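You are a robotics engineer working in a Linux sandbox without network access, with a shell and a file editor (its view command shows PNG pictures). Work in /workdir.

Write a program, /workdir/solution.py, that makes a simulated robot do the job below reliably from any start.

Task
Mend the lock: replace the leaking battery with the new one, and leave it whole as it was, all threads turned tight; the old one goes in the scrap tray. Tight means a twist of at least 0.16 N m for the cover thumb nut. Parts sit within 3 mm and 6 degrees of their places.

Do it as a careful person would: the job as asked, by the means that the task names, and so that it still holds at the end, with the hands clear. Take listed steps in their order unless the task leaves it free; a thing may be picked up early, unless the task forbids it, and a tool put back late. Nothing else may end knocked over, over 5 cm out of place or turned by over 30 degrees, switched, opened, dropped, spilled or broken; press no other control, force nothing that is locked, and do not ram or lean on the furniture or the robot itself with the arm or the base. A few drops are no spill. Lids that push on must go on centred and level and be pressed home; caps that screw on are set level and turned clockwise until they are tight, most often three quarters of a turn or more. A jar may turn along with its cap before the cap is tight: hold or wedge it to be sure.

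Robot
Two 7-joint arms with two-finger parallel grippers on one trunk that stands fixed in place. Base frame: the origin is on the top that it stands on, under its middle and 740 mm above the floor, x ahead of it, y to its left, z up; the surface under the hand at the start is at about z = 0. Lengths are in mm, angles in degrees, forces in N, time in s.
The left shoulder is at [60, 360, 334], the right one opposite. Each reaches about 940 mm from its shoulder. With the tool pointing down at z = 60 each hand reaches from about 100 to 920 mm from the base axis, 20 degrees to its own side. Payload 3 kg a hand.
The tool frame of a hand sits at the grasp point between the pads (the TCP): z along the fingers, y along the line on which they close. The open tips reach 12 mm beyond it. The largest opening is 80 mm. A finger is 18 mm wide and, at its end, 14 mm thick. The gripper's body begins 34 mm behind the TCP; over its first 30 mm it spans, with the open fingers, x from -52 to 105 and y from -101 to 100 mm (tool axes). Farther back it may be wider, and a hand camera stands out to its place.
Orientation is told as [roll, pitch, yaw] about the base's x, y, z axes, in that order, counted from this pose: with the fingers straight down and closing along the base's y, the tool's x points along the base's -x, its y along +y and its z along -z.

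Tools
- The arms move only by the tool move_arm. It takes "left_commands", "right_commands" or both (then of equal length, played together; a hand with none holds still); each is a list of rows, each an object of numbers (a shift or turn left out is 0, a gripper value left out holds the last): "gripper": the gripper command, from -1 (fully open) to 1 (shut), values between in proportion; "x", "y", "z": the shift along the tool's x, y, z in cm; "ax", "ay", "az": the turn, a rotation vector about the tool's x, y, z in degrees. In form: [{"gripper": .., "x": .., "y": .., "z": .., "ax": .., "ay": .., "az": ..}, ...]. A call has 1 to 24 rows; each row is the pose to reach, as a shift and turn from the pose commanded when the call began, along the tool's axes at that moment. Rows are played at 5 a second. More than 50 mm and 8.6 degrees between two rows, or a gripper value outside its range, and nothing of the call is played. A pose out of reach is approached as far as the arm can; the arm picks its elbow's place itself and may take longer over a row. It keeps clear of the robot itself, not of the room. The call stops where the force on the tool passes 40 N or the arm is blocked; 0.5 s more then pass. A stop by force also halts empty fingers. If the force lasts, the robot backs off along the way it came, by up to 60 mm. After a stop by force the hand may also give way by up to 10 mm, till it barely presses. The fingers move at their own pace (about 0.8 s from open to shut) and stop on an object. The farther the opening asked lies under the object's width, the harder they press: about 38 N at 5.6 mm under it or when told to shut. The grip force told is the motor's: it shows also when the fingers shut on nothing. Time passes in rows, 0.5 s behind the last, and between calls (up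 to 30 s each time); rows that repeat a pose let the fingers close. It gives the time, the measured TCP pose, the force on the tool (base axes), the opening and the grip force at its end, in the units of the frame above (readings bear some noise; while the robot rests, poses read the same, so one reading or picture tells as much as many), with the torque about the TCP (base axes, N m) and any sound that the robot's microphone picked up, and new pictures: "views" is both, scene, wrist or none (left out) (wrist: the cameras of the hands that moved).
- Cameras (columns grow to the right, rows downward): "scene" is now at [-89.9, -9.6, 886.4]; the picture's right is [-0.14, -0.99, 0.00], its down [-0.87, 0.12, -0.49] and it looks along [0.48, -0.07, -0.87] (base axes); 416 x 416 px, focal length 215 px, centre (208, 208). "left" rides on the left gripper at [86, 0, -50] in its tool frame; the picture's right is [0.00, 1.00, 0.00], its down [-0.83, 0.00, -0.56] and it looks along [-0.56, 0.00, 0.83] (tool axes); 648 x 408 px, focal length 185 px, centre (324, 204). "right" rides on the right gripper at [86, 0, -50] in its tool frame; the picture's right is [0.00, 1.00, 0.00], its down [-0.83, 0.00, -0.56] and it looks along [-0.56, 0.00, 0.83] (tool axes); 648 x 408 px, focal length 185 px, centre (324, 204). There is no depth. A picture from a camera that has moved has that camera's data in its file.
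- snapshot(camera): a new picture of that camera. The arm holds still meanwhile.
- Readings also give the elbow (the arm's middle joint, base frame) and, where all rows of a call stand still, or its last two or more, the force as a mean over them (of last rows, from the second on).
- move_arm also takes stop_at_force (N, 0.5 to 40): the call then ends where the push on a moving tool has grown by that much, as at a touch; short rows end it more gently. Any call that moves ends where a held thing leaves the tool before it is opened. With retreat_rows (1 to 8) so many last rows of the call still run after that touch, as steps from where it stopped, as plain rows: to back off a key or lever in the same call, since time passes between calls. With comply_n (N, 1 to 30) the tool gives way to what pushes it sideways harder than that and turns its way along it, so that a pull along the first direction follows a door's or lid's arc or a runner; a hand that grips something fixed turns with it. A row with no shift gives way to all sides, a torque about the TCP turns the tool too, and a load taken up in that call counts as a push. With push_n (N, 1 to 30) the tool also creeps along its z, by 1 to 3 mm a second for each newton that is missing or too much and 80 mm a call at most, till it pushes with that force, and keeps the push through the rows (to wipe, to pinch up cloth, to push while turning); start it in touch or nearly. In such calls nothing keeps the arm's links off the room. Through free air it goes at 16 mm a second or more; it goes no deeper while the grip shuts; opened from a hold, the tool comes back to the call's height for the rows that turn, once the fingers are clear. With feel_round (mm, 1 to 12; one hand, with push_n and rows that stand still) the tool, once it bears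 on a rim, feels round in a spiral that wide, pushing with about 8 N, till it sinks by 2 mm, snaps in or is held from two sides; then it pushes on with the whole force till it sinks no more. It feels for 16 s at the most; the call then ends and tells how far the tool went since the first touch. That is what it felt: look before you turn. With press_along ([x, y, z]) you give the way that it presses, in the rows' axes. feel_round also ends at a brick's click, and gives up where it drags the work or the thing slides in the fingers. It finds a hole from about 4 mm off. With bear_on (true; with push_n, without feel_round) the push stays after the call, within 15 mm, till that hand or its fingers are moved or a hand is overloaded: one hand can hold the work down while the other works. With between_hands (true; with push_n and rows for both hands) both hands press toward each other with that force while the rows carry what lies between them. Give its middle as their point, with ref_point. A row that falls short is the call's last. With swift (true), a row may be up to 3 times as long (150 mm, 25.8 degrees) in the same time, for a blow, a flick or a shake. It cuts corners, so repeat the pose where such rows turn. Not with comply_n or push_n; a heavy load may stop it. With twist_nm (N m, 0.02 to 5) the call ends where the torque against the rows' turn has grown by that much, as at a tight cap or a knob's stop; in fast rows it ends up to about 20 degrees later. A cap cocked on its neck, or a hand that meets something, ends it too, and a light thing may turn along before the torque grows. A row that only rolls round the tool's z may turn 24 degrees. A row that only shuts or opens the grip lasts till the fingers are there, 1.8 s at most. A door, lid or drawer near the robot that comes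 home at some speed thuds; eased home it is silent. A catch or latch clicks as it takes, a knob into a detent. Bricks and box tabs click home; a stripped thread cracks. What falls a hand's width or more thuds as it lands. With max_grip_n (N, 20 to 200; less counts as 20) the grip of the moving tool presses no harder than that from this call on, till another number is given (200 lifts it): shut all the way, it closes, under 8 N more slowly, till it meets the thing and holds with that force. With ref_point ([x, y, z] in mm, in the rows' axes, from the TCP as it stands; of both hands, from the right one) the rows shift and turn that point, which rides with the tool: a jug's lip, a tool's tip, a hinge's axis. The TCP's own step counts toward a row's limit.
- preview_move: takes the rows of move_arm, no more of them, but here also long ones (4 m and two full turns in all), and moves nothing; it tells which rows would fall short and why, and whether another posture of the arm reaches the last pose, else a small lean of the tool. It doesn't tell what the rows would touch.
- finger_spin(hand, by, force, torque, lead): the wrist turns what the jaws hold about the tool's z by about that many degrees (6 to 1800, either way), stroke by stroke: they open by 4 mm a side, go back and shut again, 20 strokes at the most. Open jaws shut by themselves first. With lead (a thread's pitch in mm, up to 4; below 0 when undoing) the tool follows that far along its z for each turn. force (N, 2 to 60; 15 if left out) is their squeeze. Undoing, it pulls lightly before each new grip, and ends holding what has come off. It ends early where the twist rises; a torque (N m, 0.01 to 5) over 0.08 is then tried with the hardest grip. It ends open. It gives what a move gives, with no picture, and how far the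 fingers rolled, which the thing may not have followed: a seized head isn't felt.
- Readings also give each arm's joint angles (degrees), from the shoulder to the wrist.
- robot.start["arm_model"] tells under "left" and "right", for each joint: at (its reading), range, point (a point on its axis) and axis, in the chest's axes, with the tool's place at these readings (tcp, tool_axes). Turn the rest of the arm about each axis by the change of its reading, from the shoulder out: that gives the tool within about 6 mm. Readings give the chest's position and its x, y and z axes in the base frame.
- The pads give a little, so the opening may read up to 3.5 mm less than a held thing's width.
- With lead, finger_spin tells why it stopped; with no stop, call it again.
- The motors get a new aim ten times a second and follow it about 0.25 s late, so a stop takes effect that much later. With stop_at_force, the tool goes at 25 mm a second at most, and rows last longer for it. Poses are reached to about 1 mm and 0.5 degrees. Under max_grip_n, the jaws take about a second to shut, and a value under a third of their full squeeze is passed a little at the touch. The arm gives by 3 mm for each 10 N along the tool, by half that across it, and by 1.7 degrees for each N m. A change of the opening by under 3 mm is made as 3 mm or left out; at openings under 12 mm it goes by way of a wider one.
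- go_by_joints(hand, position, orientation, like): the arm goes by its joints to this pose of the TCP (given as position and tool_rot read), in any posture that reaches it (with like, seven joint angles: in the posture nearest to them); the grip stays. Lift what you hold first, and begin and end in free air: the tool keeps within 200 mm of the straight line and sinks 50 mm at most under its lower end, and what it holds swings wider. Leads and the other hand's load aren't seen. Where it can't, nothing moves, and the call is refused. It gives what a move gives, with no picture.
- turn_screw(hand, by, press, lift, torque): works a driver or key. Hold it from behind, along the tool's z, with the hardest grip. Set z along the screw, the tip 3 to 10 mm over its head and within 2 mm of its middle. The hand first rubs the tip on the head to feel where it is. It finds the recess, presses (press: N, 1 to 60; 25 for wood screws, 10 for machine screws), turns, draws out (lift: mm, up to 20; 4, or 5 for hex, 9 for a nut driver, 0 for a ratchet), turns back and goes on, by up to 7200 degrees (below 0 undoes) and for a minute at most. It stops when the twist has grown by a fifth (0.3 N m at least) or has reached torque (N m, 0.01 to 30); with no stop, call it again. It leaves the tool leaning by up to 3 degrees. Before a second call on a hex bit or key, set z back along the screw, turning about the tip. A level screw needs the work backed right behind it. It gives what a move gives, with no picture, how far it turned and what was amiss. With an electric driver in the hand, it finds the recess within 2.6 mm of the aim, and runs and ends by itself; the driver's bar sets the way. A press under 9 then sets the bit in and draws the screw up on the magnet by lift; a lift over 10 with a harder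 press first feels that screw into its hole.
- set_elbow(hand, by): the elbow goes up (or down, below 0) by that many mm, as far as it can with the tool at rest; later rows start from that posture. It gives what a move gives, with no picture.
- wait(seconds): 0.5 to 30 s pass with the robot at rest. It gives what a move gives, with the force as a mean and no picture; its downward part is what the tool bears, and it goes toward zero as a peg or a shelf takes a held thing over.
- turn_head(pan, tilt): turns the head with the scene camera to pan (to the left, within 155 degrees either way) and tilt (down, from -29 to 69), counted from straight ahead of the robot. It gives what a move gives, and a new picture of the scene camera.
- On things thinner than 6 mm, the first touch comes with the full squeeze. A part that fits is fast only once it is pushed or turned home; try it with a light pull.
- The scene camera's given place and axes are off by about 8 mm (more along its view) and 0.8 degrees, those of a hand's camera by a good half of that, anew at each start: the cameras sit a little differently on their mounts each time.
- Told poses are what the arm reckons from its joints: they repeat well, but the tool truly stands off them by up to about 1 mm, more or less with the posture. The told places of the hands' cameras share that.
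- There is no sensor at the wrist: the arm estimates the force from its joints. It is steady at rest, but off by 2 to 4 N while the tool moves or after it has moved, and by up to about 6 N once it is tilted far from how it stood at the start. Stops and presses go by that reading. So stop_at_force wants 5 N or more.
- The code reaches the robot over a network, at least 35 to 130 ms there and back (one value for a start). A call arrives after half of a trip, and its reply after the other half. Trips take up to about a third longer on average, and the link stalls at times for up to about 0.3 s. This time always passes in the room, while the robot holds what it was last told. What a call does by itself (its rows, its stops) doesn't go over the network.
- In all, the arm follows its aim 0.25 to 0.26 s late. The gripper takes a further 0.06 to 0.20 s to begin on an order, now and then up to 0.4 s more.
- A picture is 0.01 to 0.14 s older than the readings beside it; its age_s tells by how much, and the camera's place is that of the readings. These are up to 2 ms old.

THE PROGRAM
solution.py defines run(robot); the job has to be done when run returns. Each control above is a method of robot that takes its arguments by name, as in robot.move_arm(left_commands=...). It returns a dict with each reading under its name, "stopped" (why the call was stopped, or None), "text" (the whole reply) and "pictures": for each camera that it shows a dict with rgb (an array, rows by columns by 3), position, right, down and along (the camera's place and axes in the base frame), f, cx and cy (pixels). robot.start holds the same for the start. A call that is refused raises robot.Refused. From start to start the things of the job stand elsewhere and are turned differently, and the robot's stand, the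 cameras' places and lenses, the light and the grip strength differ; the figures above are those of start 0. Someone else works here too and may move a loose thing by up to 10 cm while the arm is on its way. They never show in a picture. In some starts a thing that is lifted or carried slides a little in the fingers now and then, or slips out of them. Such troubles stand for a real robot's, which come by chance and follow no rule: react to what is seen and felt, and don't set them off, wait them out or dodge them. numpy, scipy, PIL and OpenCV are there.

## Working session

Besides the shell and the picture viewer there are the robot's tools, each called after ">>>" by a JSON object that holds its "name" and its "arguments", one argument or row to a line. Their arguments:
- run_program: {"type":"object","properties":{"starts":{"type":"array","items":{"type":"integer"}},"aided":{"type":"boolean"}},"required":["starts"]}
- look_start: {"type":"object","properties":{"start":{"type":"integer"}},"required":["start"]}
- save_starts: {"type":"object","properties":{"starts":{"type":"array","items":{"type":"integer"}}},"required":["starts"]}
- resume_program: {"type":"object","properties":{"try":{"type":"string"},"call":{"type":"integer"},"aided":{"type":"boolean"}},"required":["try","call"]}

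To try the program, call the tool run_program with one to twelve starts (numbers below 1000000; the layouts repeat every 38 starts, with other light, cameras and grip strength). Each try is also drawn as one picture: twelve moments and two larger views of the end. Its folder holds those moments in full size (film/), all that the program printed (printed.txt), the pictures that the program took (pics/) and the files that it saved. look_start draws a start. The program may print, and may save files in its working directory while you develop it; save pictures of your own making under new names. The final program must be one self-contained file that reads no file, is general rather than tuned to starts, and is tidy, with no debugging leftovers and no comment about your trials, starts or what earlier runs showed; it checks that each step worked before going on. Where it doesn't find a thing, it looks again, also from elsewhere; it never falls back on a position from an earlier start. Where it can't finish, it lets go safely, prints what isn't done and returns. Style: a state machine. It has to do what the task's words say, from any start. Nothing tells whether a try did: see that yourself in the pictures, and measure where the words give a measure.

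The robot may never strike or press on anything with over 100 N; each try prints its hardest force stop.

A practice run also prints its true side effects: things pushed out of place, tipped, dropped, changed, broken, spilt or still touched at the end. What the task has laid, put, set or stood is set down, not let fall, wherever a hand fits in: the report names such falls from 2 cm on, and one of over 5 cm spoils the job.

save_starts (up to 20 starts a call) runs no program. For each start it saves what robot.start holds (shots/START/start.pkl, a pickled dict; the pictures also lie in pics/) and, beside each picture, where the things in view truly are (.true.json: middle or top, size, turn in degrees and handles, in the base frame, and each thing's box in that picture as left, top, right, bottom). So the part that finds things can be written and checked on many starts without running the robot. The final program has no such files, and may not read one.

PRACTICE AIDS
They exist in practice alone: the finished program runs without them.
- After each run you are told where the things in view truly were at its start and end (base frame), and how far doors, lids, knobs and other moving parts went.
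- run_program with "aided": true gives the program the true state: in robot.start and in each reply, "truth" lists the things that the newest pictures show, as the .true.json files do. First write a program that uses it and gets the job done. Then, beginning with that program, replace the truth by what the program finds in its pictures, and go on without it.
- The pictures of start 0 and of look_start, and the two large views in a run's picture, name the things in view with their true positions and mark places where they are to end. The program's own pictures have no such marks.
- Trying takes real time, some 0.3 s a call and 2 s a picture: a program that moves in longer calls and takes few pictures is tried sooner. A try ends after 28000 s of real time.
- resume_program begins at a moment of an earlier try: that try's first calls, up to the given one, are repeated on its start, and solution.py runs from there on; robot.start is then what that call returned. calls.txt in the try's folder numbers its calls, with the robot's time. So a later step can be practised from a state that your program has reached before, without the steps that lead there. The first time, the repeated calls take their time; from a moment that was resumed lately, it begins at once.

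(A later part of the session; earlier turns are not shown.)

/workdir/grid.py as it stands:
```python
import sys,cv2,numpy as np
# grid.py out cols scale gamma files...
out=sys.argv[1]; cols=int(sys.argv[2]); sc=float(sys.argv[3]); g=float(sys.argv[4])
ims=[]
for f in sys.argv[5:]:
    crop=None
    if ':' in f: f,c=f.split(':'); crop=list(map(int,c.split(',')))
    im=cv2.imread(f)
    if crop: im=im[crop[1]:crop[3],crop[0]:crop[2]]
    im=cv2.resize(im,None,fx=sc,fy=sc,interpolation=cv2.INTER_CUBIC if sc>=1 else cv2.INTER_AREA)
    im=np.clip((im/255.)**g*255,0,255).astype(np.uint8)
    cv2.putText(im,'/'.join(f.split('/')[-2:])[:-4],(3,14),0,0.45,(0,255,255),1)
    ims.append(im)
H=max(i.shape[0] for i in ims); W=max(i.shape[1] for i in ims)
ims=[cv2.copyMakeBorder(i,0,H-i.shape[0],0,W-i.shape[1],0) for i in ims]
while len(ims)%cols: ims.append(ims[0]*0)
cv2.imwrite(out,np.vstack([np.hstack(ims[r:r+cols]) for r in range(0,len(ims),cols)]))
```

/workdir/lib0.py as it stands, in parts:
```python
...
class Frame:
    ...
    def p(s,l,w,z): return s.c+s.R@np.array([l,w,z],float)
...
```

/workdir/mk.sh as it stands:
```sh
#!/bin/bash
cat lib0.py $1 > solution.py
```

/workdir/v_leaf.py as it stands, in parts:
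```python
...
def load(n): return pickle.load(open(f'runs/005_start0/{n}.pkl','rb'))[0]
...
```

```bash
cd /workdir; cut -c1-330 runs/006_start0/printed.txt | grep -v '^left\|^chest\|^head' | head -70; python3 grid.py v/a.png 3 0.9 0.7 runs/006_start0/{a1,a2,a3,a4,a5,a7,b0,b2,b3,b5,c0,c1}.png
```

```text
   fine [-0.4  0.   0.7] 0.1
   fine [ 0.4 -0.1 -0.4] 0.1
   fine [ 0.4  0.  -0.3] 0.0
   fine [-0.5  0.1 -0.4] 0.0
   fine [ 0.3 -1.   0.6] 0.0
   fine [-0.3  0.9  0.4] 0.1
   fine [-0.2 -0.6 -0.7] 0.1
   fine [ 0.1 -0.2  0.5] 0.0
   fine [ 0.1 -0.3 -0.4] 0.0
   fine [0.2 0.9 0.5] 0.0
grip t 11.3 [350.1, -135.5, 100.3] [-0.1, 0.1, -13.0] F [0.6, -5.5, 1.0] M [0.12, 0.33, -0.08] op 22.7 38.1 J [9.7, 0.6, 27.8, 162.0, -1.0, 17.7, 51.4]  
t: 11.3
right_position: [350.1, -135.5, 100.3]
right_tool_rot: [-0.1, 0.1, -13.0]
right_contact_force: [0.6, -5.5, 1.0]
right_mean force: [1.12, -4.51, 0.43]
right_moment: [0.12, 0.33, -0.08]
right_opening: 22.7
right_grasp_force: 38.1
right_joint angles: [9.7, 0.6, 27.8, 162.0, -1.0, 17.7, 51.4]
right_elbow: [129.1, -309.0, 649.0]
right joints allow a turn about the tool's z of: [60.0, -260.0]
up t 12.5 [350.2, -135.1, 103.9] [-0.1, 0.2, -13.0] F [-0.2, -4.2, -0.6] M [0.08, 0.24, 0.0] op 22.7 38.5 J [9.8, -0.2, 28.0, 162.0, 0.4, 18.4, 50.5]  
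up t 13.7 [350.2, -135.2, 107.6] [-0.1, 0.1, -13.0] F [2.0, -1.3, -0.2] M [-0.16, 0.19, 0.01] op 22.7 38.0 J [10.0, -1.1, 28.1, 162.1, 1.8, 19.0, 49.5]  
up t 14.9 [350.0, -135.2, 112.1] [0.0, 0.1, -13.0] F [-0.5, 0.0, -2.2] M [-0.09, 0.05, 0.02] op 22.7 37.8 J [10.3, -2.2, 28.2, 162.2, 3.3, 19.9, 48.4]  
up t 16.1 [350.3, -135.1, 115.4] [0.0, 0.1, -13.0] F [0.9, -1.8, -2.8] M [-0.01, 0.21, 0.19] op 22.7 37.6 J [10.6, -3.1, 28.2, 162.2, 4.3, 20.7, 47.7]  
up t 17.2 [350.2, -135.3, 119.6] [0.0, 0.1, -13.0] F [1.8, -1.4, -2.0] M [0.05, 0.33, 0.14] op 22.7 38.2 J [10.9, -4.0, 28.1, 162.2, 5.3, 21.5, 47.0]  
up t 18.4 [349.9, -135.2, 124.4] [0.0, 0.1, -13.0] F [1.0, 0.1, -1.7] M [0.13, 0.21, 0.05] op 22.7 38.1 J [11.3, -5.1, 28.0, 162.2, 6.4, 22.5, 46.2]  
up t 19.6 [350.0, -135.2, 127.9] [0.0, -0.3, -13.0] F [1.0, -1.5, -1.9] M [0.28, 0.15, 0.03] op 22.7 38.1 J [11.5, -6.0, 28.1, 162.4, 6.7, 22.8, 46.2]  
up t 20.8 [349.7, -135.1, 131.9] [0.0, -0.3, -13.0] F [-0.5, -0.8, -1.9] M [0.15, 0.04, 0.04] op 22.7 38.2 J [11.8, -6.9, 27.9, 162.4, 7.5, 23.7, 45.7]  
    T door lock [356.0, -110.0, 48.0] [300.0, 110.0, 96.0] yaw -103.0 tilt 0 [0.0, 96.0]
    T new battery [264.0, -368.0, 17.0] [105.0, 30.0, 17.0] yaw -15.0 tilt 0 [8.0, 25.0]
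    T lock cover [356.0, -110.0, 55.0] [270.0, 58.0, 36.0] yaw -103.0 tilt 0 [37.0, 73.0]
    T cover thumb nut [382.0, 3.0, 80.0] [25.0, 25.0, 14.0] yaw -103.0 tilt 0 [73.0, 87.0]
    T cover thumb nut [331.0, -223.0, 80.0] [25.0, 25.0, 14.0] yaw -103.0 tilt 0 [73.0, 87.0]
    T thumb turn [341.0, -178.0, 85.0] [13.0, 32.0, 22.0] yaw -103.0 tilt 0 [74.0, 96.0]
    T door lever [400.0, -147.0, 127.0] [23.0, 126.0, 42.0] yaw -103.0 tilt 0 [105.0, 148.0]
    T lock scrap None [144.0, 94.0] yaw -77.0 tilt None None
    T leaflet [605.0, -238.0, 133.0] [420.0, 193.0, 265.0] yaw -97.0 tilt 0 [0.0, 265.0]
    T parts board [265.0, -415.0, 4.0] [150.0, 90.0, 8.0] yaw -110.0 tilt 0 [0.0, 8.0]
    T scrap tray [338.0, 192.0, 15.0] [150.0, 100.0, 30.0] yaw -77.0 tilt 0 [0.0, 30.0]
    T door lever [401.0, -147.0, 165.0] [23.0, 126.0, 42.0] yaw -103.0 tilt 0 [143.0, 186.0]
down t 27.0 [249.3, 99.8, 26.2] [0.1, 0.0, -13.1] F [1.1, -1.2, 1.4] M [0.12, 0.07, 0.14] op 22.7 37.9 J [38.4, 30.9, 24.2, 133.7, -35.5, 21.3, 106.1] STOP stopped in row 1 (right hand): the force on the tool changed by as much as was asked; the commanded pose now lies on the row's line, as far along as the tool got
    T door lever [300.0, 88.0, 21.0] [23.0, 126.0, 42.0] yaw -103.0 tilt 0 [0.0, 42.0]
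    T door lever [300.0, 88.0, 21.0] [23.0, 126.0, 42.0] yaw -103.0 tilt 0 [0.0, 42.0]
    T door lever [300.0, 88.0, 21.0] [23.0, 126.0, 42.0] yaw -103.0 tilt 0 [0.0, 42.0]
   fine [ 0.3 -0.3 -1. ] 0.45
   fine [-0.5 -0.1  0.9] 0.14
   fine [-0.2 -0.2 -0.6] 0.22
   fine [ 1.2 -0.2  9.9] 0.46
   fine [ 0.5 -0.3  1.6] 0.3
   fine [-0.2  0.5 -0.8] 0.41
grip t 40.6 [339.1, -178.0, 87.1] [0.3, -0.1, -13.3] F [1.1, -0.3, -1.2] M [-0.01, 0.1, 0.27] op 12.5 38.0 J [7.9, -0.5, 25.5, 167.9, 1.5, 12.3, 45.2]  
up t 41.9 [338.7, -178.0, 91.7] [0.3, -0.1, -13.2] F [1.2, -0.5, 0.1] M [0.06, 0.14, 0.08] op 12.5 38.0 J [8.4, -1.7, 25.7, 168.0, 3.7, 13.4, 43.7]  
up t 43.1 [339.1, -178.0, 95.1] [0.3, -0.1, -13.2] F [1.1, 0.4, -1.6] M [-0.03, 0.17, -0.01] op 12.5 37.6 J [8.8, -2.7, 25.7, 168.1, 5.2, 14.2, 42.7]  
up t 44.3 [338.9, -178.0, 99.5] [0.3, -0.1, -13.2] F [-0.6, -0.6, 0.6] M [0.07, -0.02, -0.08] op 12.5 38.5 J [9.3, -3.9, 25.6, 168.1, 6.8, 15.2, 41.6]  
up t 45.4 [339.1, -178.1, 104.0] [0.3, -0.1, -13.2] F [1.0, -0.8, -0.9] M [0.16, 0.11, -0.05] op 12.5 37.9 J [9.8, -5.0, 25.5, 168.1, 8.1, 16.3, 40.7]  
up t 46.6 [339.0, -178.0, 107.2] [0.3, -0.1, -13.2] F [0.6, -1.6, -0.6] M [0.25, 0.0, 0.04] op 12.5 37.3 J [10.2, -5.9, 25.3, 168.2, 9.0, 17.1, 40.1]  
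up t 47.8 [339.2, -178.2, 111.2] [0.3, -0.1, -13.2] F [0.6, -1.7, -1.7] M [0.16, 0.04, 0.1] op 12.5 37.8 J [10.7, -7.0, 25.1, 168.2, 9.9, 18.1, 39.4]  
    T door lock [356.0, -110.0, 48.0] [300.0, 110.0, 96.0] yaw -103.0 tilt 0 [0.0, 96.0]
    T thumb turn [341.0, -179.0, 109.0] [13.0, 32.0, 22.0] yaw -103.0 tilt 0 [98.0, 120.0]
down t 52.7 [251.2, -192.7, 164.6] [-0.2, 0.0, -12.8] F [1.5, -0.1, -0.1] M [0.01, 0.08, 0.21] op 12.5 37.4 J [-15.6, -98.8, 81.8, 173.8, 82.6, 99.7, 3.4]  
    T thumb turn [253.0, -193.0, 163.0] [13.0, 32.0, 22.0] yaw -103.0 tilt 0 [152.0, 174.0]
    T thumb turn [253.0, -193.0, 11.0] [13.0, 32.0, 22.0] yaw -103.0 tilt 0 [0.0, 22.0]
   fine [-0.1  0.4 -0.3] 0.51
   fine [ 0.1 -0.5 -0.2] 0.59
   fine [ 0.1 -0.1  0.3] 0.45
   fine [-0.2 -0.5 -0.1] 0.32
   fine [-0.5  0.7 -0.1] 0.32
   fine [ 0.5 -0.5 -0.1] 0.32
```

View /workdir/v/a.png

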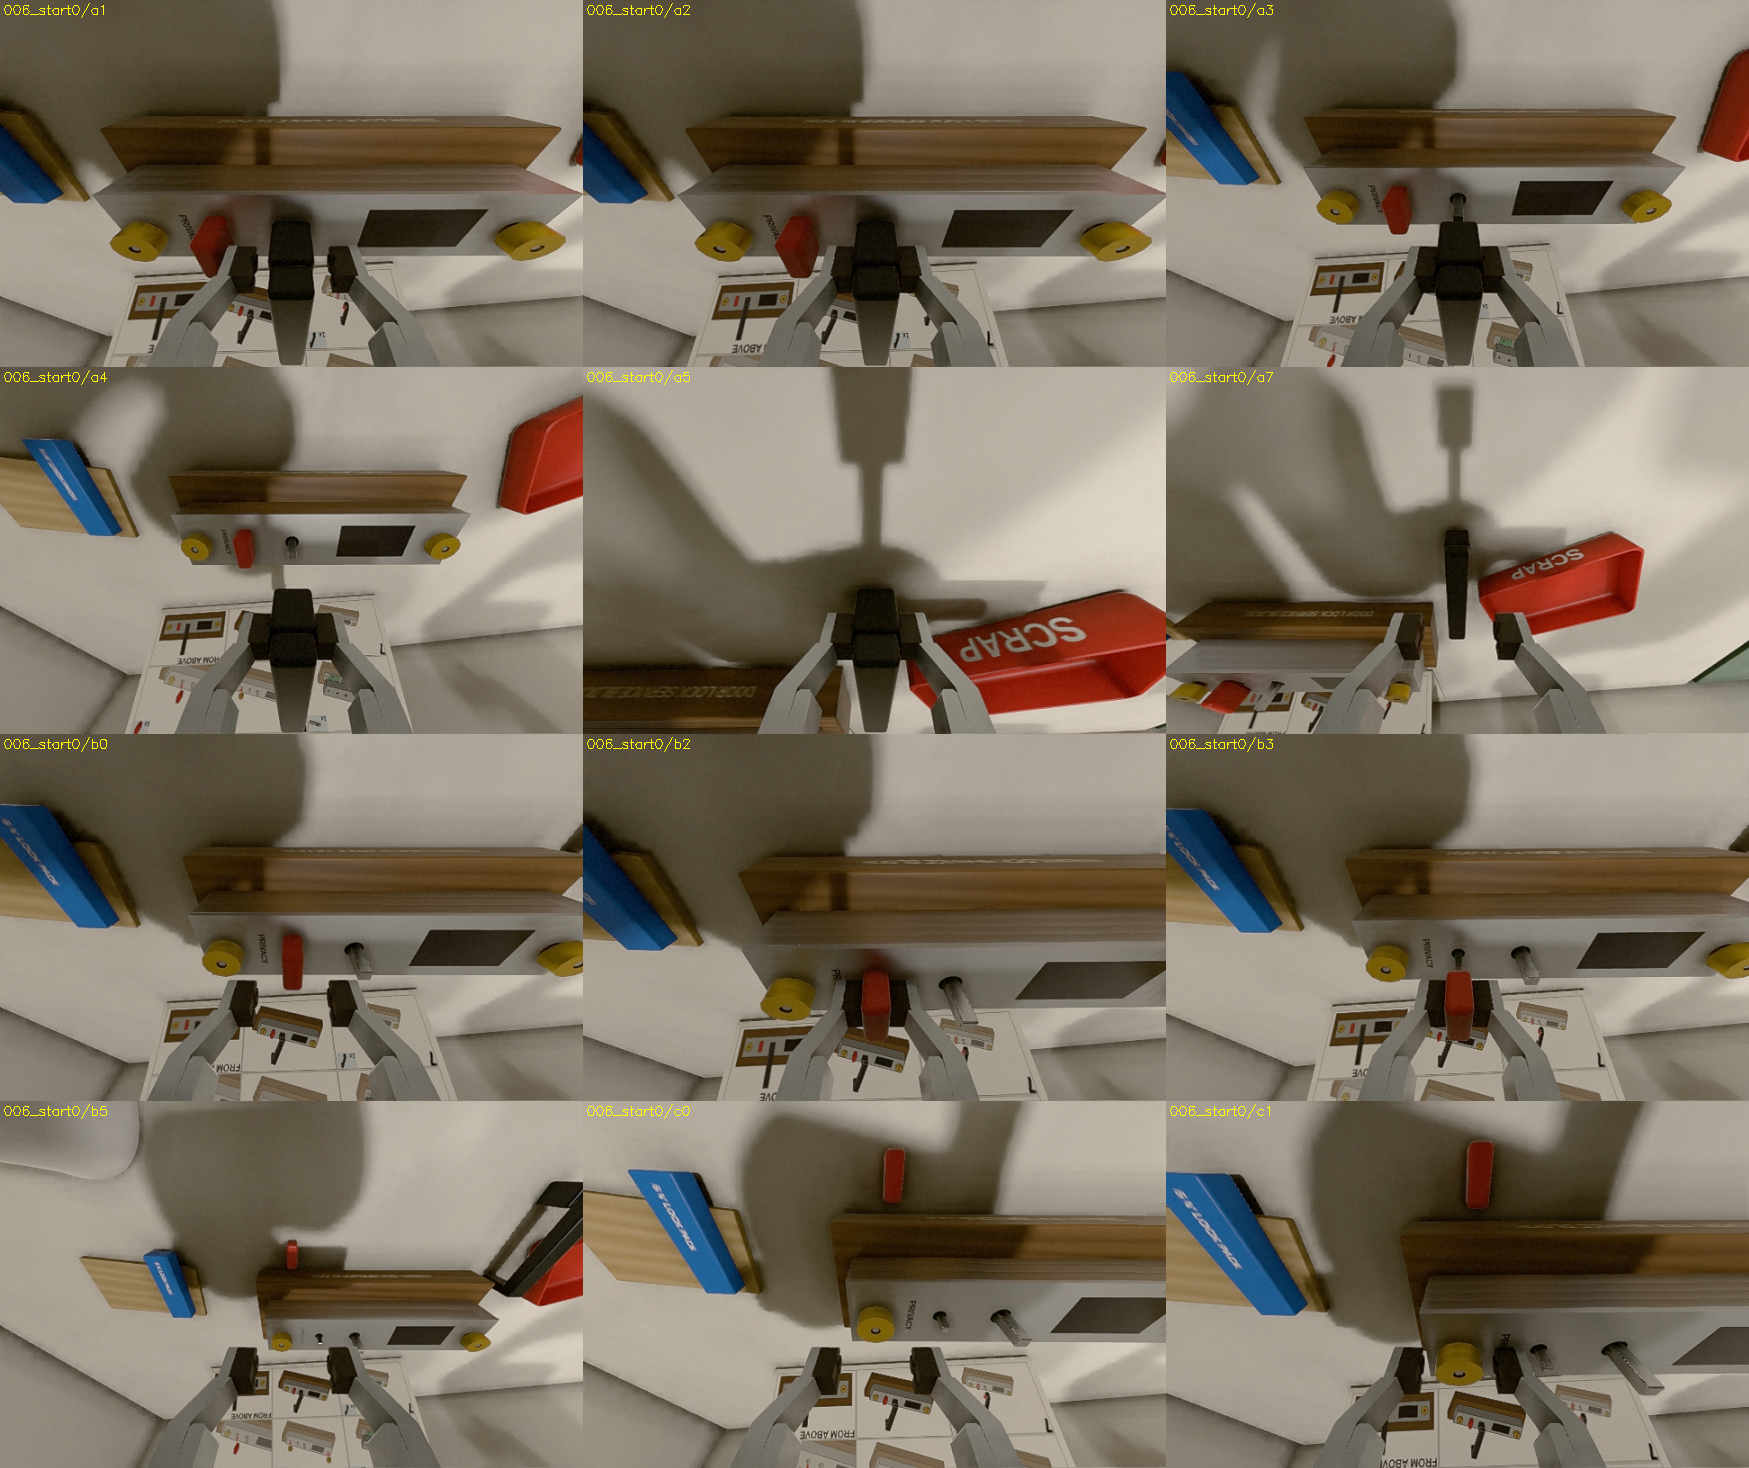

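```bash
cd /workdir; cat > v_top.py <<'E'
import pickle,cv2,numpy as np,json,sys
out=[]
for s in map(int,sys.argv[1:]):
    d=pickle.load(open(f'shots/{s}/start.pkl','rb')); p=d['pictures']['scene']
    Y,X=np.meshgrid(np.arange(700,-800,-3.),np.arange(900,-200,-3.))
    P=np.stack([X,Y,0*X],-1)-p['position']
    z=P@p['along']; x=P@p['right']/z*p['f']+p['cx']-.5; y=P@p['down']/z*p['f']+p['cy']-.5
    im=cv2.remap(p['rgb'],x.astype('f'),y.astype('f'),cv2.INTER_CUBIC)
    im=np.clip((im/255.)**0.7*255*1.1,0,255).astype(np.uint8)
    for gx in range(-200,900,100):
        for gy in range(-700,800,100):
            cv2.circle(im,(int((700-gy)/3),int((900-gx)/3)),1 if gx and gy else 2,(0,255,0),-1)
    cv2.putText(im,str(s),(3,15),0,0.5,(255,255,0),1)
    out.append(im)
cv2.imwrite('v/a.png',np.vstack([np.hstack(out[r*3:r*3+3]) for r in range(len(out)//3)])[...,::-1])
E
python3 v_top.py 0 6 14 16 20 22 24 31 36
python3 - <<'E'
import json
for s in range(38):
    for t in json.load(open(f'/workdir/shots/{s}/pics/000_scene.true.json'))['things']:
        if t['name']=='new battery' and t['tilt']: print(s,t['centre'],t['tilt'],t['foot_top_z'],end='; ')
E
```

```text
6 [314.0, -455.0, 13.0] 21 [-1.0, 26.0]; 14 [296.0, -342.0, 14.0] 11 [0.0, 29.0]; 15 [241.0, -368.0, 14.0] 11 [0.0, 29.0]; 17 [315.0, -344.0, 16.0] 11 [-1.0, 32.0]; 22 [230.0, -317.0, 13.0] 22 [-1.0, 26.0]; 23 [325.0, -346.0, 15.0] 8 [0.0, 31.0]; 28 [261.0, -431.0, 16.0] 8 [0.0, 31.0]; 33 [304.0, -443.0, 14.0] 15 [-1.0, 29.0]; 34 [276.0, -367.0, 16.0] 8 [0.0, 32.0]; 
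```

View /workdir/v/a.png

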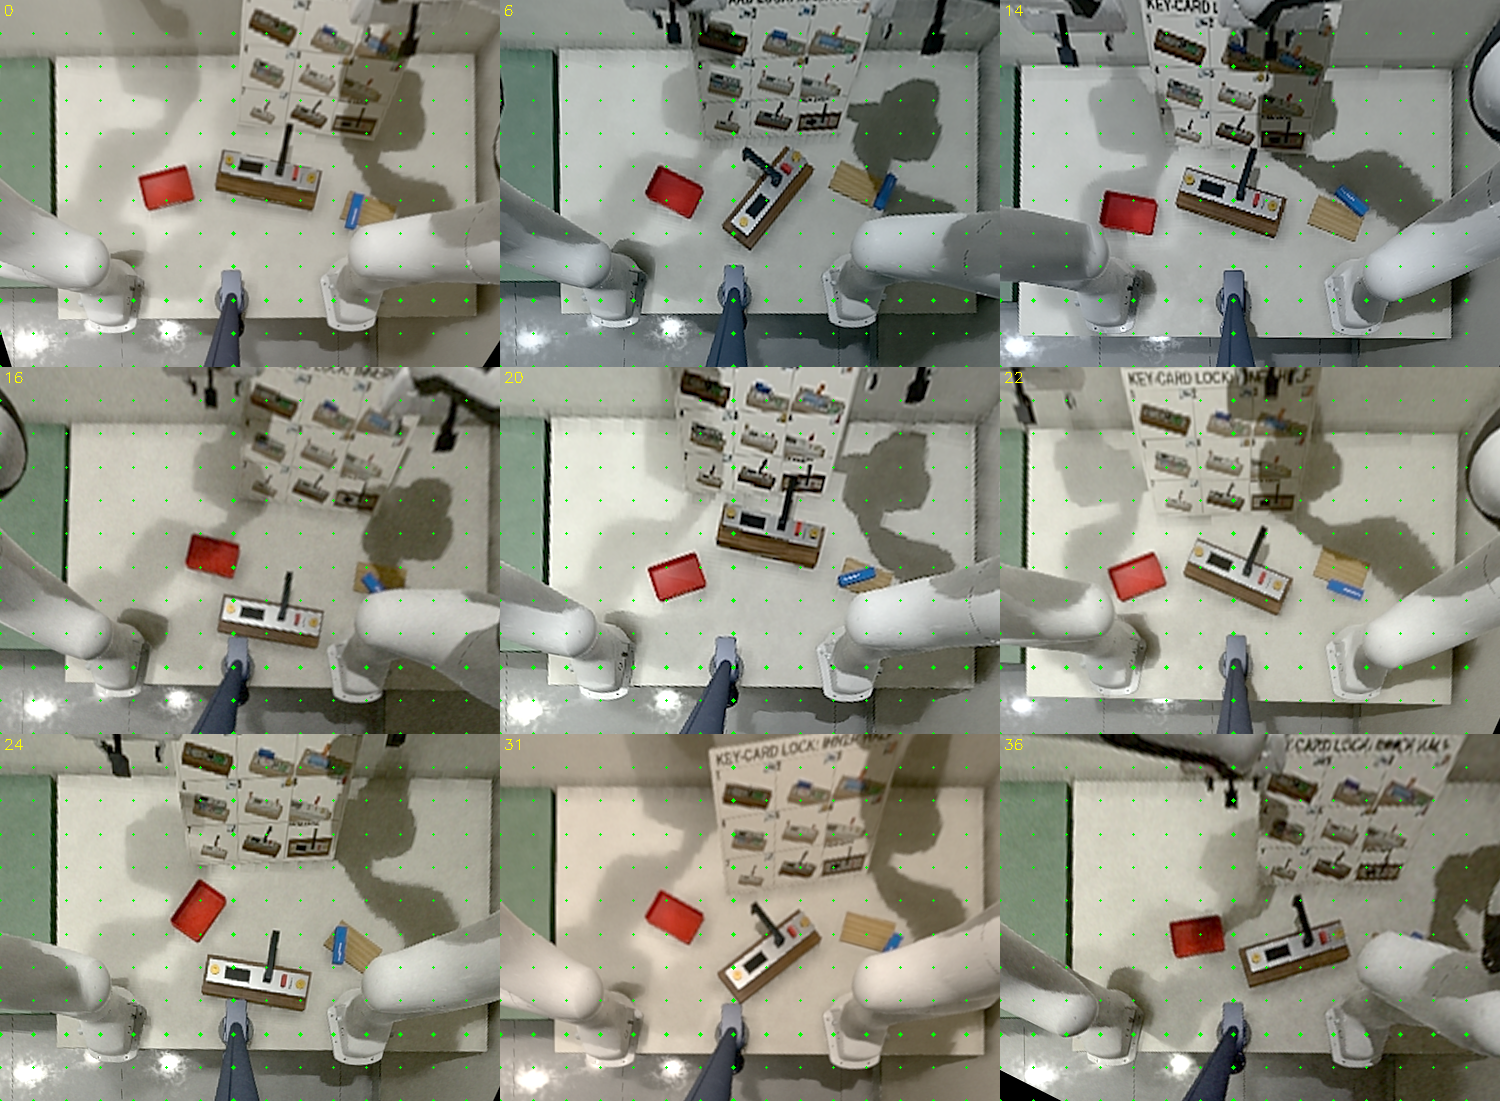

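```bash
cd /workdir; cat > lib0.py <<'E'
import numpy as np, pickle, cv2
from scipy.spatial.transform import Rotation as Rot
R0=np.diag([-1.,1.,-1.])
def rot_of(rpy): return Rot.from_euler('xyz',rpy,degrees=True).as_matrix()@R0
def rpy_of(R): return Rot.from_matrix(R@R0).as_euler('xyz',degrees=True)
def Rz(a): return Rot.from_euler('z',a,degrees=True).as_matrix()
def short(r): 
    return ' | '.join(l for l in r['text'].split('\n') if not l.startswith(('left_','right_','chest','head','t:')))
class Bot:
    def __init__(s,robot,h='left'):
        s.r=robot; s.last=robot.start; s.h=h; s.cmd={}
    def pose(s,h=None):
        h=h or s.h
        return np.array(s.last[h+'_position'],float),rot_of(s.last[h+'_tool_rot'])
    def call(s,name,**kw):
        r=getattr(s.r,name)(**kw)
        if 'right_position' in r or 'left_position' in r: s.last={**s.last,**r}
        if name not in('wait','preview_move','move_arm') or r['stopped']: s.cmd={}
        return r
    def show(s,tag='',h=None):
        h=h or s.h
        r=s.last
        print(tag,'t',r['t'],r[h+'_position'],r[h+'_tool_rot'],'F',r[h+'_contact_force'],'M',r[h+'_moment'],'op',r[h+'_opening'],r[h+'_grasp_force'],'J',np.round(r[h+'_joint angles']).astype(int).tolist(),short(r))
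    def rows(s,p,R,h,step=40,astep=8):
        p0,Rc=s.cmd.get(h) or s.pose(h)
        if R is None: R=Rc
        d=Rc.T@(np.array(p,float)-p0); w=Rot.from_matrix(Rc.T@R).as_rotvec(degrees=True)
        n=int(max(1,np.ceil(np.linalg.norm(d)/step),np.ceil(np.linalg.norm(w)/astep)))
        rows=[]
        for i in range(1,min(n,24)+1):
            f=i/n
            rows.append({k:float(v) for k,v in dict(x=d[0]*f/10,y=d[1]*f/10,z=d[2]*f/10,ax=w[0]*f,ay=w[1]*f,az=w[2]*f).items()})
        return rows,n,(p0+Rc@d*f,Rc@Rot.from_rotvec(w*f,degrees=True).as_matrix())
    def move(s,p,R=None,h=None,grip=None,step=40,astep=8,**kw):
        h=h or s.h
        while True:
            rows,n,end=s.rows(p,R,h,step,astep)
            if grip is not None:
                for r in rows: r['gripper']=float(np.clip(1-grip/40,-1,1))
            s.cmd[h]=end
            r=s.call('move_arm',**{h+'_commands':rows},**kw)
            if 'push_n' in kw or 'comply_n' in kw: s.cmd={}
            if n<=24 or r['stopped']: return r
    def grip(s,mm,h=None,**kw):
        h=h or s.h
        return s.call('move_arm',**{h+'_commands':[{'gripper':float(np.clip(1-mm/40,-1,1))}]},**kw)
    def snap(s,name,h=None):
        h=h or s.h
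        r=s.r.snapshot(camera=h)
        p=r['pictures'][h]
        pickle.dump((p,{k:v for k,v in s.last.items() if k!='pictures'},r.get('truth')),open(name+'.pkl','wb'))
        cv2.imwrite(name+'.png',p['rgb'][...,::-1])
        return r
def thing(r,name):
    return [t for t in r['truth'] if t['name']==name]
def pt(r,*names):
    for t in r.get('truth',[]):
        if not names or any(n in t['name'] for n in names): print('    T',t['name'],t.get('centre'),t['size'],'yaw',t['yaw'],'tilt',t.get('tilt'),t.get('foot_top_z'))
class Frame:
    def __init__(s,c,yaw): s.c=np.array([c[0],c[1],0.]); s.yaw=yaw; s.R=Rz(yaw)
    def p(s,l,w,z): return s.c+s.R@np.array([l,w,z],float)
    def inv(s,p): return s.R.T@(np.array(p,float)-s.c)
    def tool(s,a=0,pitch=0): return Rz(s.yaw+90+a)@rot_of([0,pitch,0])
E
cat > e4.py <<'E'
def park(b,L,R,l,z,to,name,op=40):
    b.move(L.p(l,0,150),R); b.move([*to,150],R); b.move([*to,z+8],R); b.show('low')
    b.move([*to,z-5],R,stop_at_force=5,step=4); b.show('down'); b.grip(op); b.move([*to,90],R); r=b.snap(name); pt(r,'nut','turn','lever'); b.move([*to,150],R)
def run(robot):
    b=Bot(robot,'left')
    L=Frame([355.6,-110],-103)
    R=L.tool()
    b.move([400,-480,300],h='right'); b.show('r','right')
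    b.move([450,100,250],R,grip=40)
    b.move(L.p(26,0,150),R); b.show()
    for i in range(3):
        b.move(L.p(26,0,150),R); print(np.round(L.inv(b.pose()[0]),1),b.last['left_tool_rot'])
    for d in (1,1.5,2,1.5,1,0.5,0):
        b.move(L.p(26+d,0,150),R); print(d,np.round(L.inv(b.pose()[0]),1),b.last['left_tool_rot'])
    for d in (1,1.5,2,1.5,1,0.5,0):
        b.move(L.p(26,d,150),R); print(d,np.round(L.inv(b.pose()[0]),1),b.last['left_tool_rot'])
    b.call('wait',seconds=1);  print(np.round(L.inv(b.pose()[0]),1),b.last['left_tool_rot'])
    b.move(L.p(26,0,100),R); b.grip(0); b.show('grip')
    park(b,L,R,26,26,(500,400),'lever')
    b.move(L.p(70,0,150),R); b.move(L.p(70,0,89),R); b.grip(0); b.show('grip')
    park(b,L,R,70,15,(480,320),'turn')
    for k,l in enumerate((116,-116)):
        b.move(L.p(l,0,150),R); b.move(L.p(l,0,87),R); b.show('nut'); b.snap('n%d0'%k)
        r=b.call('finger_spin',hand='left',by=-1800,force=30,lead=-1.0); b.show('spin'); r=b.snap('n%d1'%k); pt(r,'nut','door lock')
        break
E
./mk.sh e4.py
```

```text
(no output)
```

>>> {"name": "run_program", "arguments": {
  "starts": [0],
  "aided": true
}}

```text
start 0: the program ran to its end; ended at 131 s after 47 calls; force stops 1, the hardest at 40 N; side effects: none; picture: runs/007_start0/film.png
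truly, at the start (base frame, mm): door lock middle [356.0, -110.0, 48.0], turned -103.0 degrees; new battery middle [264.0, -368.0, 17.0], turned -15.0 degrees; lock cover middle [356.0, -110.0, 55.0], turned -103.0 degrees; door lever middle [401.0, -147.0, 95.0], turned -103.0 degrees; lock scrap top [338.0, 192.0, 4.0], turned -77.0 degrees; leaflet middle [605.0, -238.0, 133.0], turned -97.0 degrees; parts board middle [265.0, -415.0, 4.0], turned -110.0 degrees; scrap tray middle [338.0, 192.0, 15.0], turned -77.0 degrees
truly, at the end (base frame, mm): door lock middle [356.0, -110.0, 48.0], turned -103.0 degrees; new battery middle [264.0, -368.0, 17.0], turned -15.0 degrees; lock cover middle [356.0, -110.0, 55.0], turned -103.0 degrees; cover thumb nut middle [330.0, -223.0, 83.0], turned 148.0 degrees; parts board middle [265.0, -415.0, 4.0], turned -110.0 degrees; leaflet middle [605.0, -238.0, 133.0], turned -97.0 degrees; scrap tray middle [338.0, 192.0, 15.0], turned -77.0 degrees
.2, 1.4, 0.5] M [0.07, 0.12, -0.04] op 22.7 38.2 J [38, 27, 21, 122, -17, 34, 58] left joints allow a turn about the tool's z of: [290.0, -110.0]
low t 31.0 [500.2, 399.9, 33.9] [-0.1, 0.1, -12.9] F [-1.0, 0.2, -0.5] M [-0.17, 0.08, 0.13] op 22.7 37.8 J [-3, 21, -2, 146, 3, 12, -20] left joints allow a turn about the tool's z of: [240.0, -180.0]
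down t 32.5 [499.8, 400.1, 26.7] [-0.1, 0.1, -12.9] F [0.4, -1.0, -0.9] M [-0.1, 0.13, 0.27] op 22.7 38.2 J [-3, 23, -1, 146, 3, 11, -20] left joints allow a turn about the tool's z of: [240.0, -180.0] | stopped in row 4 (left hand): the force on the tool changed by as much as was asked; the commanded pose now lies on the row's line, as far along as the tool got
    T door lever [551.0, 388.0, 21.0] [23.0, 126.0, 42.0] yaw -103.0 tilt 0 [0.0, 42.0]
grip t 41.5 [339.4, -178.3, 97.1] [0.0, 0.1, -13.0] F [1.6, 2.8, -0.9] M [0.1, 0.11, 0.02] op 12.3 37.9 J [42, 32, 21, 114, -18, 37, 61] left joints allow a turn about the tool's z of: [300.0, -100.0] | heard: pop | stops so far: 1, the hardest at 40 N
low t 47.2 [479.1, 318.5, 23.2] [-0.2, 0.0, -13.1] F [-1.6, 0.7, 4.7] M [-0.22, 0.28, 0.19] op 12.3 38.4 J [4, 22, 1, 150, -2, 9, -6] left joints allow a turn about the tool's z of: [250.0, -170.0] | stops so far: 1, the hardest at 40 N
down t 48.2 [478.9, 318.5, 23.2] [-0.2, 0.1, -13.0] F [-0.6, 0.4, 1.0] M [-0.25, -0.02, 0.04] op 12.3 37.7 J [4, 22, 1, 150, -2, 9, -6] left joints allow a turn about the tool's z of: [250.0, -170.0] | stops so far: 1, the hardest at 40 N | stopped in row 2 (left hand): the force on the tool changed by as much as was asked; the commanded pose now lies on the row's line, as far along as the tool got
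    T thumb turn [480.0, 318.0, 11.0] [13.0, 32.0, 22.0] yaw -103.0 tilt 0 [0.0, 22.0]
    T door lever [551.0, 388.0, 21.0] [23.0, 126.0, 42.0] yaw -103.0 tilt 0 [0.0, 42.0]
nut t 56.0 [329.1, -223.1, 85.8] [0.3, 0.0, -13.1] F [0.3, -0.3, 0.2] M [0.02, 0.09, 0.29] op 40.3 0.0 J [46, 38, 20, 105, -19, 41, 64] left joints allow a turn about the tool's z of: [300.0, -90.0] | stops so far: 1, the hardest at 40 N
spin t 130.6 [329.7, -223.1, 87.8] [0.4, 0.5, 57.9] F [1.0, -0.9, -0.2] M [0.03, 0.1, -0.03] op 38.3 0.1 J [70, 36, -6, 106, 6, 39, 119] stops so far: 1, the hardest at 40 N | fingers rolled: -970.0 | strokes: 6
    T door lock [356.0, -110.0, 48.0] [300.0, 110.0, 96.0] yaw -103.0 tilt 0 [0.0, 96.0]
    T cover thumb nut [330.0, -223.0, 83.0] [25.0, 25.0, 14.0] yaw 148.0 tilt 0 [76.0, 90.0]
```

```bash
cd /workdir; d=$(ls -d runs/*|tail -1); cut -c1-420 $d/printed.txt | head -40; tail -3 $d/calls.txt
```

```text
r t 1.6 [399.6, -480.7, 299.8] [0.2, -0.1, 0.1] F [0.9, 0.2, -0.7] M [0.11, 0.18, -0.07] op 80.1 0.0 J [-10, -32, -10, 154, -6, 57, -15] right joints allow a turn about the tool's z of: [190.0, -240.0]
 t 6.2 [350.5, -134.6, 149.8] [-0.1, 0.0, -12.9] F [-1.0, -0.6, 0.2] M [-0.15, 0.0, 0.32] op 40.0 0.0 J [36, 21, 24, 122, -13, 39, 56] left joints allow a turn about the tool's z of: [290.0, -70.0]
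[ 26.7  -0.3 149.9] [-0.1, 0.0, -12.9]
[ 26.5  -0.2 149.9] [-0.1, 0.0, -12.9]
[ 26.5  -0.2 149.9] [-0.1, 0.0, -12.9]
1 [ 27.3  -0.2 150.9] [-0.1, 0.0, -12.9]
1.5 [ 27.4  -0.3 150.8] [-0.1, 0.0, -12.9]
2 [ 28.3  -0.2 150.6] [-0.1, 0.0, -12.9]
1.5 [ 27.4  -0.3 150.7] [-0.1, 0.0, -12.9]
1 [ 27.5  -0.2 150.7] [-0.1, 0.0, -12.9]
0.5 [ 26.5  -0.5 150.7] [-0.1, 0.0, -12.9]
0 [ 26.6  -0.5 150.8] [-0.1, 0.0, -12.9]
1 [ 26.3   0.7 150.7] [-0.1, 0.0, -12.9]
1.5 [ 26.2   1.7 150.4] [-0.1, 0.0, -12.9]
2 [ 26.2   1.6 150.4] [-0.1, 0.0, -12.9]
1.5 [ 26.2   1.6 150.4] [-0.1, 0.0, -12.9]
1 [ 26.5   0.6 150.5] [-0.1, 0.0, -12.9]
0.5 [ 26.4   0.7 150.6] [-0.1, 0.0, -12.9]
0 [ 26.5  -0.5 150.2] [-0.1, 0.0, -12.9]
[ 26.5  -0.4 150.2] [-0.1, 0.0, -12.9]
grip t 24.0 [349.5, -135.0, 100.7] [0.0, 0.0, -12.9] F [-0.2, 1.4, 0.5] M [0.07, 0.12, -0.04] op 22.7 38.2 J [38, 27, 21, 122, -17, 34, 58] left joints allow a turn about the tool's z of: [290.0, -110.0]
low t 31.0 [500.2, 399.9, 33.9] [-0.1, 0.1, -12.9] F [-1.0, 0.2, -0.5] M [-0.17, 0.08, 0.13] op 22.7 37.8 J [-3, 21, -2, 146, 3, 12, -20] left joints allow a turn about the tool's z of: [240.0, -180.0]
down t 32.5 [499.8, 400.1, 26.7] [-0.1, 0.1, -12.9] F [0.4, -1.0, -0.9] M [-0.1, 0.13, 0.27] op 22.7 38.2 J [-3, 23, -1, 146, 3, 11, -20] left joints allow a turn about the tool's z of: [240.0, -180.0] | stopped in row 4 (left hand): the force on the tool changed by as much as was asked; the commanded pose now lies on the row's line, as far along as the tool got
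    T door lever [551.0, 388.0, 21.0] [23.0, 126.0, 42.0] yaw -103.0 tilt 0 [0.0, 42.0]
grip t 41.5 [339.4, -178.3, 97.1] [0.0, 0.1, -13.0] F [1.6, 2.8, -0.9] M [0.1, 0.11, 0.02] op 12.3 37.9 J [42, 32, 21, 114, -18, 37, 61] left joints allow a turn about the tool's z of: [300.0, -100.0] | heard: pop | stops so far: 1, the hardest at 40 N
low t 47.2 [479.1, 318.5, 23.2] [-0.2, 0.0, -13.1] F [-1.6, 0.7, 4.7] M [-0.22, 0.28, 0.19] op 12.3 38.4 J [4, 22, 1, 150, -2, 9, -6] left joints allow a turn about the tool's z of: [250.0, -170.0] | stops so far: 1, the hardest at 40 N
down t 48.2 [478.9, 318.5, 23.2] [-0.2, 0.1, -13.0] F [-0.6, 0.4, 1.0] M [-0.25, -0.02, 0.04] op 12.3 37.7 J [4, 22, 1, 150, -2, 9, -6] left joints allow a turn about the tool's z of: [250.0, -170.0] | stops so far: 1, the hardest at 40 N | stopped in row 2 (left hand): the force on the tool changed by as much as was asked; the commanded pose now lies on the row's line, as far along as the tool got
    T thumb turn [480.0, 318.0, 11.0] [13.0, 32.0, 22.0] yaw -103.0 tilt 0 [0.0, 22.0]
    T door lever [551.0, 388.0, 21.0] [23.0, 126.0, 42.0] yaw -103.0 tilt 0 [0.0, 42.0]
nut t 56.0 [329.1, -223.1, 85.8] [0.3, 0.0, -13.1] F [0.3, -0.3, 0.2] M [0.02, 0.09, 0.29] op 40.3 0.0 J [46, 38, 20, 105, -19, 41, 64] left joints allow a turn about the tool's z of: [300.0, -90.0] | stops so far: 1, the hardest at 40 N
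spin t 130.6 [329.7, -223.1, 87.8] [0.4, 0.5, 57.9] F [1.0, -0.9, -0.2] M [0.03, 0.1, -0.03] op 38.3 0.1 J [70, 36, -6, 106, 6, 39, 119] stops so far: 1, the hardest at 40 N | fingers rolled: -970.0 | strokes: 6
    T door lock [356.0, -110.0, 48.0] [300.0, 110.0, 96.0] yaw -103.0 tilt 0 [0.0, 96.0]
    T cover thumb nut [330.0, -223.0, 83.0] [25.0, 25.0, 14.0] yaw 148.0 tilt 0 [76.0, 90.0]
45 56.1 s snapshot
46 130.6 s finger_spin
47 130.7 s snapshot
```

```bash
cd /workdir; cat > e5.py <<'E'
def park(b,L,R,l,z,to,name,op=40):
    b.move(L.p(l,0,150),R); b.move([*to,150],R); b.move([*to,z+8],R); b.show('low')
    b.move([*to,z-5],R,stop_at_force=7,step=4); b.show('down'); b.grip(op); b.move([*to,90],R); r=b.snap(name); pt(r,'nut','turn','lever'); b.move([*to,150],R)
def run(robot):
    b=Bot(robot,'left')
    b.last={**b.last,**robot.wait(seconds=0.5)}
    L=Frame([355.6,-110],-103)
    R=L.tool()
    for k in range(4):
        r=b.call('finger_spin',hand='left',by=-1800,force=30,lead=-1.0); b.show('spin'); r=b.snap('n%d'%k); pt(r,'nut')
        if b.last['left_grasp_force']>5: break
E
./mk.sh e5.py
```

```text
(no output)
```

>>> {"name": "resume_program", "arguments": {
  "try": "007_start0",
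  "call": 46,
  "aided": true
}}

```text
start 0: the program ran to its end; ended at 251 s after 5 calls; force stops 1, the hardest at 40 N; side effects: lock nut is still touched; picture: runs/008_start0/film.png
truly, at the start (base frame, mm): door lock middle [356.0, -110.0, 48.0], turned -103.0 degrees; new battery middle [264.0, -368.0, 17.0], turned -15.0 degrees; lock cover middle [356.0, -110.0, 55.0], turned -103.0 degrees; door lever middle [401.0, -147.0, 95.0], turned -103.0 degrees; lock scrap top [338.0, 192.0, 4.0], turned -77.0 degrees; leaflet middle [605.0, -238.0, 133.0], turned -97.0 degrees; parts board middle [265.0, -415.0, 4.0], turned -110.0 degrees; scrap tray middle [338.0, 192.0, 15.0], turned -77.0 degrees
truly, at the end (base frame, mm): door lock middle [356.0, -110.0, 48.0], turned -103.0 degrees; new battery middle [264.0, -368.0, 17.0], turned -15.0 degrees; lock cover middle [356.0, -110.0, 55.0], turned -103.0 degrees; cover thumb nut middle [331.0, -223.0, 91.0], turned 144.0 degrees; parts board middle [265.0, -415.0, 4.0], turned -110.0 degrees; leaflet middle [605.0, -238.0, 133.0], turned -97.0 degrees; scrap tray middle [338.0, 192.0, 15.0], turned -77.0 degrees
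spin t 205.7 [329.4, -223.2, 89.4] [-0.3, 0.5, 58.5] F [0.5, -0.2, -0.1] M [-0.2, 0.17, 0.13] op 38.3 0.1 J [71, 35, -6, 106, 6, 38, 120] stops so far: 1, the hardest at 40 N | fingers rolled: -900.0 | strokes: 6
    T cover thumb nut [330.0, -223.0, 85.0] [25.0, 25.0, 14.0] yaw -34.0 tilt 0 [78.0, 92.0]
spin t 250.9 [330.6, -222.5, 95.2] [-0.2, 0.2, 58.7] F [-0.4, -1.8, 0.1] M [0.13, 0.12, -0.05] op 24.2 28.9 J [78, 35, -14, 106, 12, 40, 116] stops so far: 1, the hardest at 40 N | fingers rolled: -540.0 | strokes: 4 | stopped: it has come off its thread and is still held
    T cover thumb nut [331.0, -223.0, 91.0] [25.0, 25.0, 14.0] yaw 144.0 tilt 1 [84.0, 98.0]
```

```bash
cd /workdir; d=$(ls -d runs/*|tail -1); tail -3 $d/calls.txt
```

```text
49 205.8 s snapshot
50 250.9 s finger_spin
51 251.0 s snapshot
```

```bash
cd /workdir; cat >> lib0.py <<'E'
def roll(b,deg,dz=0,pre=(),post=(),h=None,rate=24,**kw):
    h=h or b.h
    n=int(np.ceil(abs(deg)/rate))
    rows=[dict(r) for r in pre]+[{'az':deg*i/n,'z':dz/10*i/n} for i in range(1,n+1)]+[{'az':deg,'z':dz/10,**r} for r in post]
    p,R=b.cmd.get(h) or b.pose(h)
    b.cmd[h]=(p+R[:,2]*dz,R@Rz(deg))
    return b.call('move_arm',**{h+'_commands':rows},**kw)
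def park(b,R,z,to,name,op=40):
    p=b.pose()[0]
    b.move([p[0],p[1],150],step=15); b.move([*to,150],R); b.move([*to,z+8],R); b.show('low')
    b.move([*to,z-5],R,stop_at_force=7,step=4); b.show('down'); b.grip(op); b.move([*to,90],R); r=b.snap(name); pt(r,'nut','turn','lever','cover','batt'); b.move([*to,150],R)
E
cat > e6.py <<'E'
def run(robot):
    b=Bot(robot,'left')
    b.last={**b.last,**robot.wait(seconds=0.5)}
    L=Frame([355.6,-110],-103)
    R=L.tool()
    b.snap('n0')
    p=b.pose()[0]; b.move([p[0],p[1],115],step=10); b.snap('n1')
    park(b,R,13,(470,260),'nutpark')
    b.move(L.p(-116,0,150),R); 
    b.move(L.p(-116,0,110),R); b.snap('m0')
    b.move(L.p(-116,0,88),R); b.show()
    j=b.last['left_joint angles'][6]
    roll(b,100); b.show('pre')
    for k in range(9):
        b.grip(0); b.show('grip')
        try: roll(b,-288,-0.8)
        except robot.Refused as e:
            print('refused',e); b.cmd={}; roll(b,-288)
        b.show('fwd')
        if k>=7:
            p,Q=b.cmd['left']; b.move(p+[0,0,3],Q); b.show('pull')
            if b.last['left_contact_force'][2]>-4: break
            b.move(p,Q)
        b.grip(33); roll(b,288); b.show('back')
    r=b.snap('m1'); pt(r,'nut')
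E
./mk.sh e6.py
```

```text
(no output)
```

>>> {"name": "resume_program", "arguments": {
  "try": "008_start0",
  "call": 50,
  "aided": true
}}

```text
start 0: the program ran to its end; ended at 332 s after 49 calls; force stops 1, the hardest at 40 N; side effects: lock nut is still touched; picture: runs/009_start0/film.png
truly, at the start (base frame, mm): door lock middle [356.0, -110.0, 48.0], turned -103.0 degrees; new battery middle [264.0, -368.0, 17.0], turned -15.0 degrees; lock cover middle [356.0, -110.0, 55.0], turned -103.0 degrees; door lever middle [401.0, -147.0, 95.0], turned -103.0 degrees; lock scrap top [338.0, 192.0, 4.0], turned -77.0 degrees; leaflet middle [605.0, -238.0, 133.0], turned -97.0 degrees; parts board middle [265.0, -415.0, 4.0], turned -110.0 degrees; scrap tray middle [338.0, 192.0, 15.0], turned -77.0 degrees
truly, at the end (base frame, mm): door lock middle [356.0, -110.0, 48.0], turned -103.0 degrees; new battery middle [264.0, -368.0, 17.0], turned -15.0 degrees; lock cover middle [356.0, -110.0, 55.0], turned -103.0 degrees; cover thumb nut middle [382.0, 3.0, 89.0], turned 23.0 degrees; cover thumb nut middle [469.0, 260.0, 7.0], turned 73.0 degrees; thumb turn middle [480.0, 318.0, 11.0], turned -103.0 degrees; door lever middle [551.0, 388.0, 21.0], turned -103.0 degrees; lock scrap top [338.0, 192.0, 4.0], turned -77.0 degrees; scrap tray middle [338.0, 192.0, 15.0], turned -77.0 degrees; leaflet middle [605.0, -238.0, 133.0], turned -97.0 degrees; parts board middle [265.0, -415.0, 4.0], turned -110.0 degrees
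 0.16] op 32.6 0.1 J [90, 20, -38, 140, 28, 27, -144] left joints allow a turn about the tool's z of: [80.0, -280.0] | stops so far: 2, the hardest at 40 N
grip t 311.7 [381.9, 3.5, 91.1] [-0.2, 0.1, -171.7] F [0.5, 1.7, -0.4] M [0.12, 0.17, 0.09] op 24.0 38.1 J [90, 20, -38, 140, 28, 27, -144] left joints allow a turn about the tool's z of: [80.0, -280.0] | stops so far: 2, the hardest at 40 N
fwd t 314.7 [381.9, 3.4, 92.1] [0.0, -0.1, 116.6] F [0.9, 2.2, 0.3] M [-0.15, 0.21, 0.12] op 24.0 37.5 J [125, 54, -73, 135, 72, 55, 118] left joints allow a turn about the tool's z of: [360.0, 0.0] | stops so far: 2, the hardest at 40 N
back t 319.2 [381.8, 2.7, 92.5] [0.2, 0.2, -171.9] F [0.9, -1.2, -0.9] M [-0.03, 0.15, 0.08] op 33.0 0.1 J [92, 20, -40, 140, 29, 27, -145] left joints allow a turn about the tool's z of: [80.0, -280.0] | stops so far: 2, the hardest at 40 N
grip t 320.1 [381.9, 3.6, 92.2] [0.1, 0.2, -171.6] F [0.7, 1.7, -0.5] M [0.04, 0.21, 0.08] op 22.4 38.1 J [92, 20, -40, 140, 29, 27, -144] left joints allow a turn about the tool's z of: [80.0, -280.0] | stops so far: 2, the hardest at 40 N
fwd t 323.1 [381.9, 3.5, 93.4] [0.1, 0.0, 116.9] F [0.6, 3.8, -1.1] M [-0.08, 0.33, 0.07] op 22.4 37.9 J [125, 53, -73, 135, 71, 54, 119] left joints allow a turn about the tool's z of: [360.0, 0.0] | stops so far: 2, the hardest at 40 N
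back t 327.1 [381.9, 2.5, 93.0] [-0.3, 0.0, -172.1] F [0.0, -1.1, -0.6] M [-0.16, 0.08, 0.04] op 32.6 0.1 J [90, 20, -39, 140, 28, 28, -144] left joints allow a turn about the tool's z of: [80.0, -280.0] | stops so far: 2, the hardest at 40 N
grip t 328.1 [381.9, 3.8, 93.3] [-0.4, -0.1, -171.3] F [0.1, 1.8, 0.3] M [0.1, 0.13, 0.13] op 24.0 37.7 J [90, 20, -39, 140, 28, 28, -143] left joints allow a turn about the tool's z of: [80.0, -280.0] | stops so far: 2, the hardest at 40 N
fwd t 331.1 [382.1, 3.0, 93.7] [-0.1, -0.1, 116.7] F [0.8, -1.6, -0.9] M [0.06, 0.18, 0.25] op 24.0 37.9 J [125, 53, -73, 135, 71, 54, 119] left joints allow a turn about the tool's z of: [360.0, 0.0] | stops so far: 2, the hardest at 40 N
pull t 331.9 [381.7, 3.2, 96.7] [-0.1, -0.2, 116.6] F [1.5, -1.5, -1.1] M [0.07, 0.2, -0.04] op 24.0 37.7 J [126, 53, -74, 135, 71, 54, 119] left joints allow a turn about the tool's z of: [360.0, 0.0] | stops so far: 2, the hardest at 40 N
    T cover thumb nut [381.0, 3.0, 89.0] [25.0, 25.0, 14.0] yaw 23.0 tilt 0 [82.0, 96.0]
    T cover thumb nut [469.0, 260.0, 7.0] [25.0, 25.0, 14.0] yaw 73.0 tilt 0 [0.0, 14.0]
```

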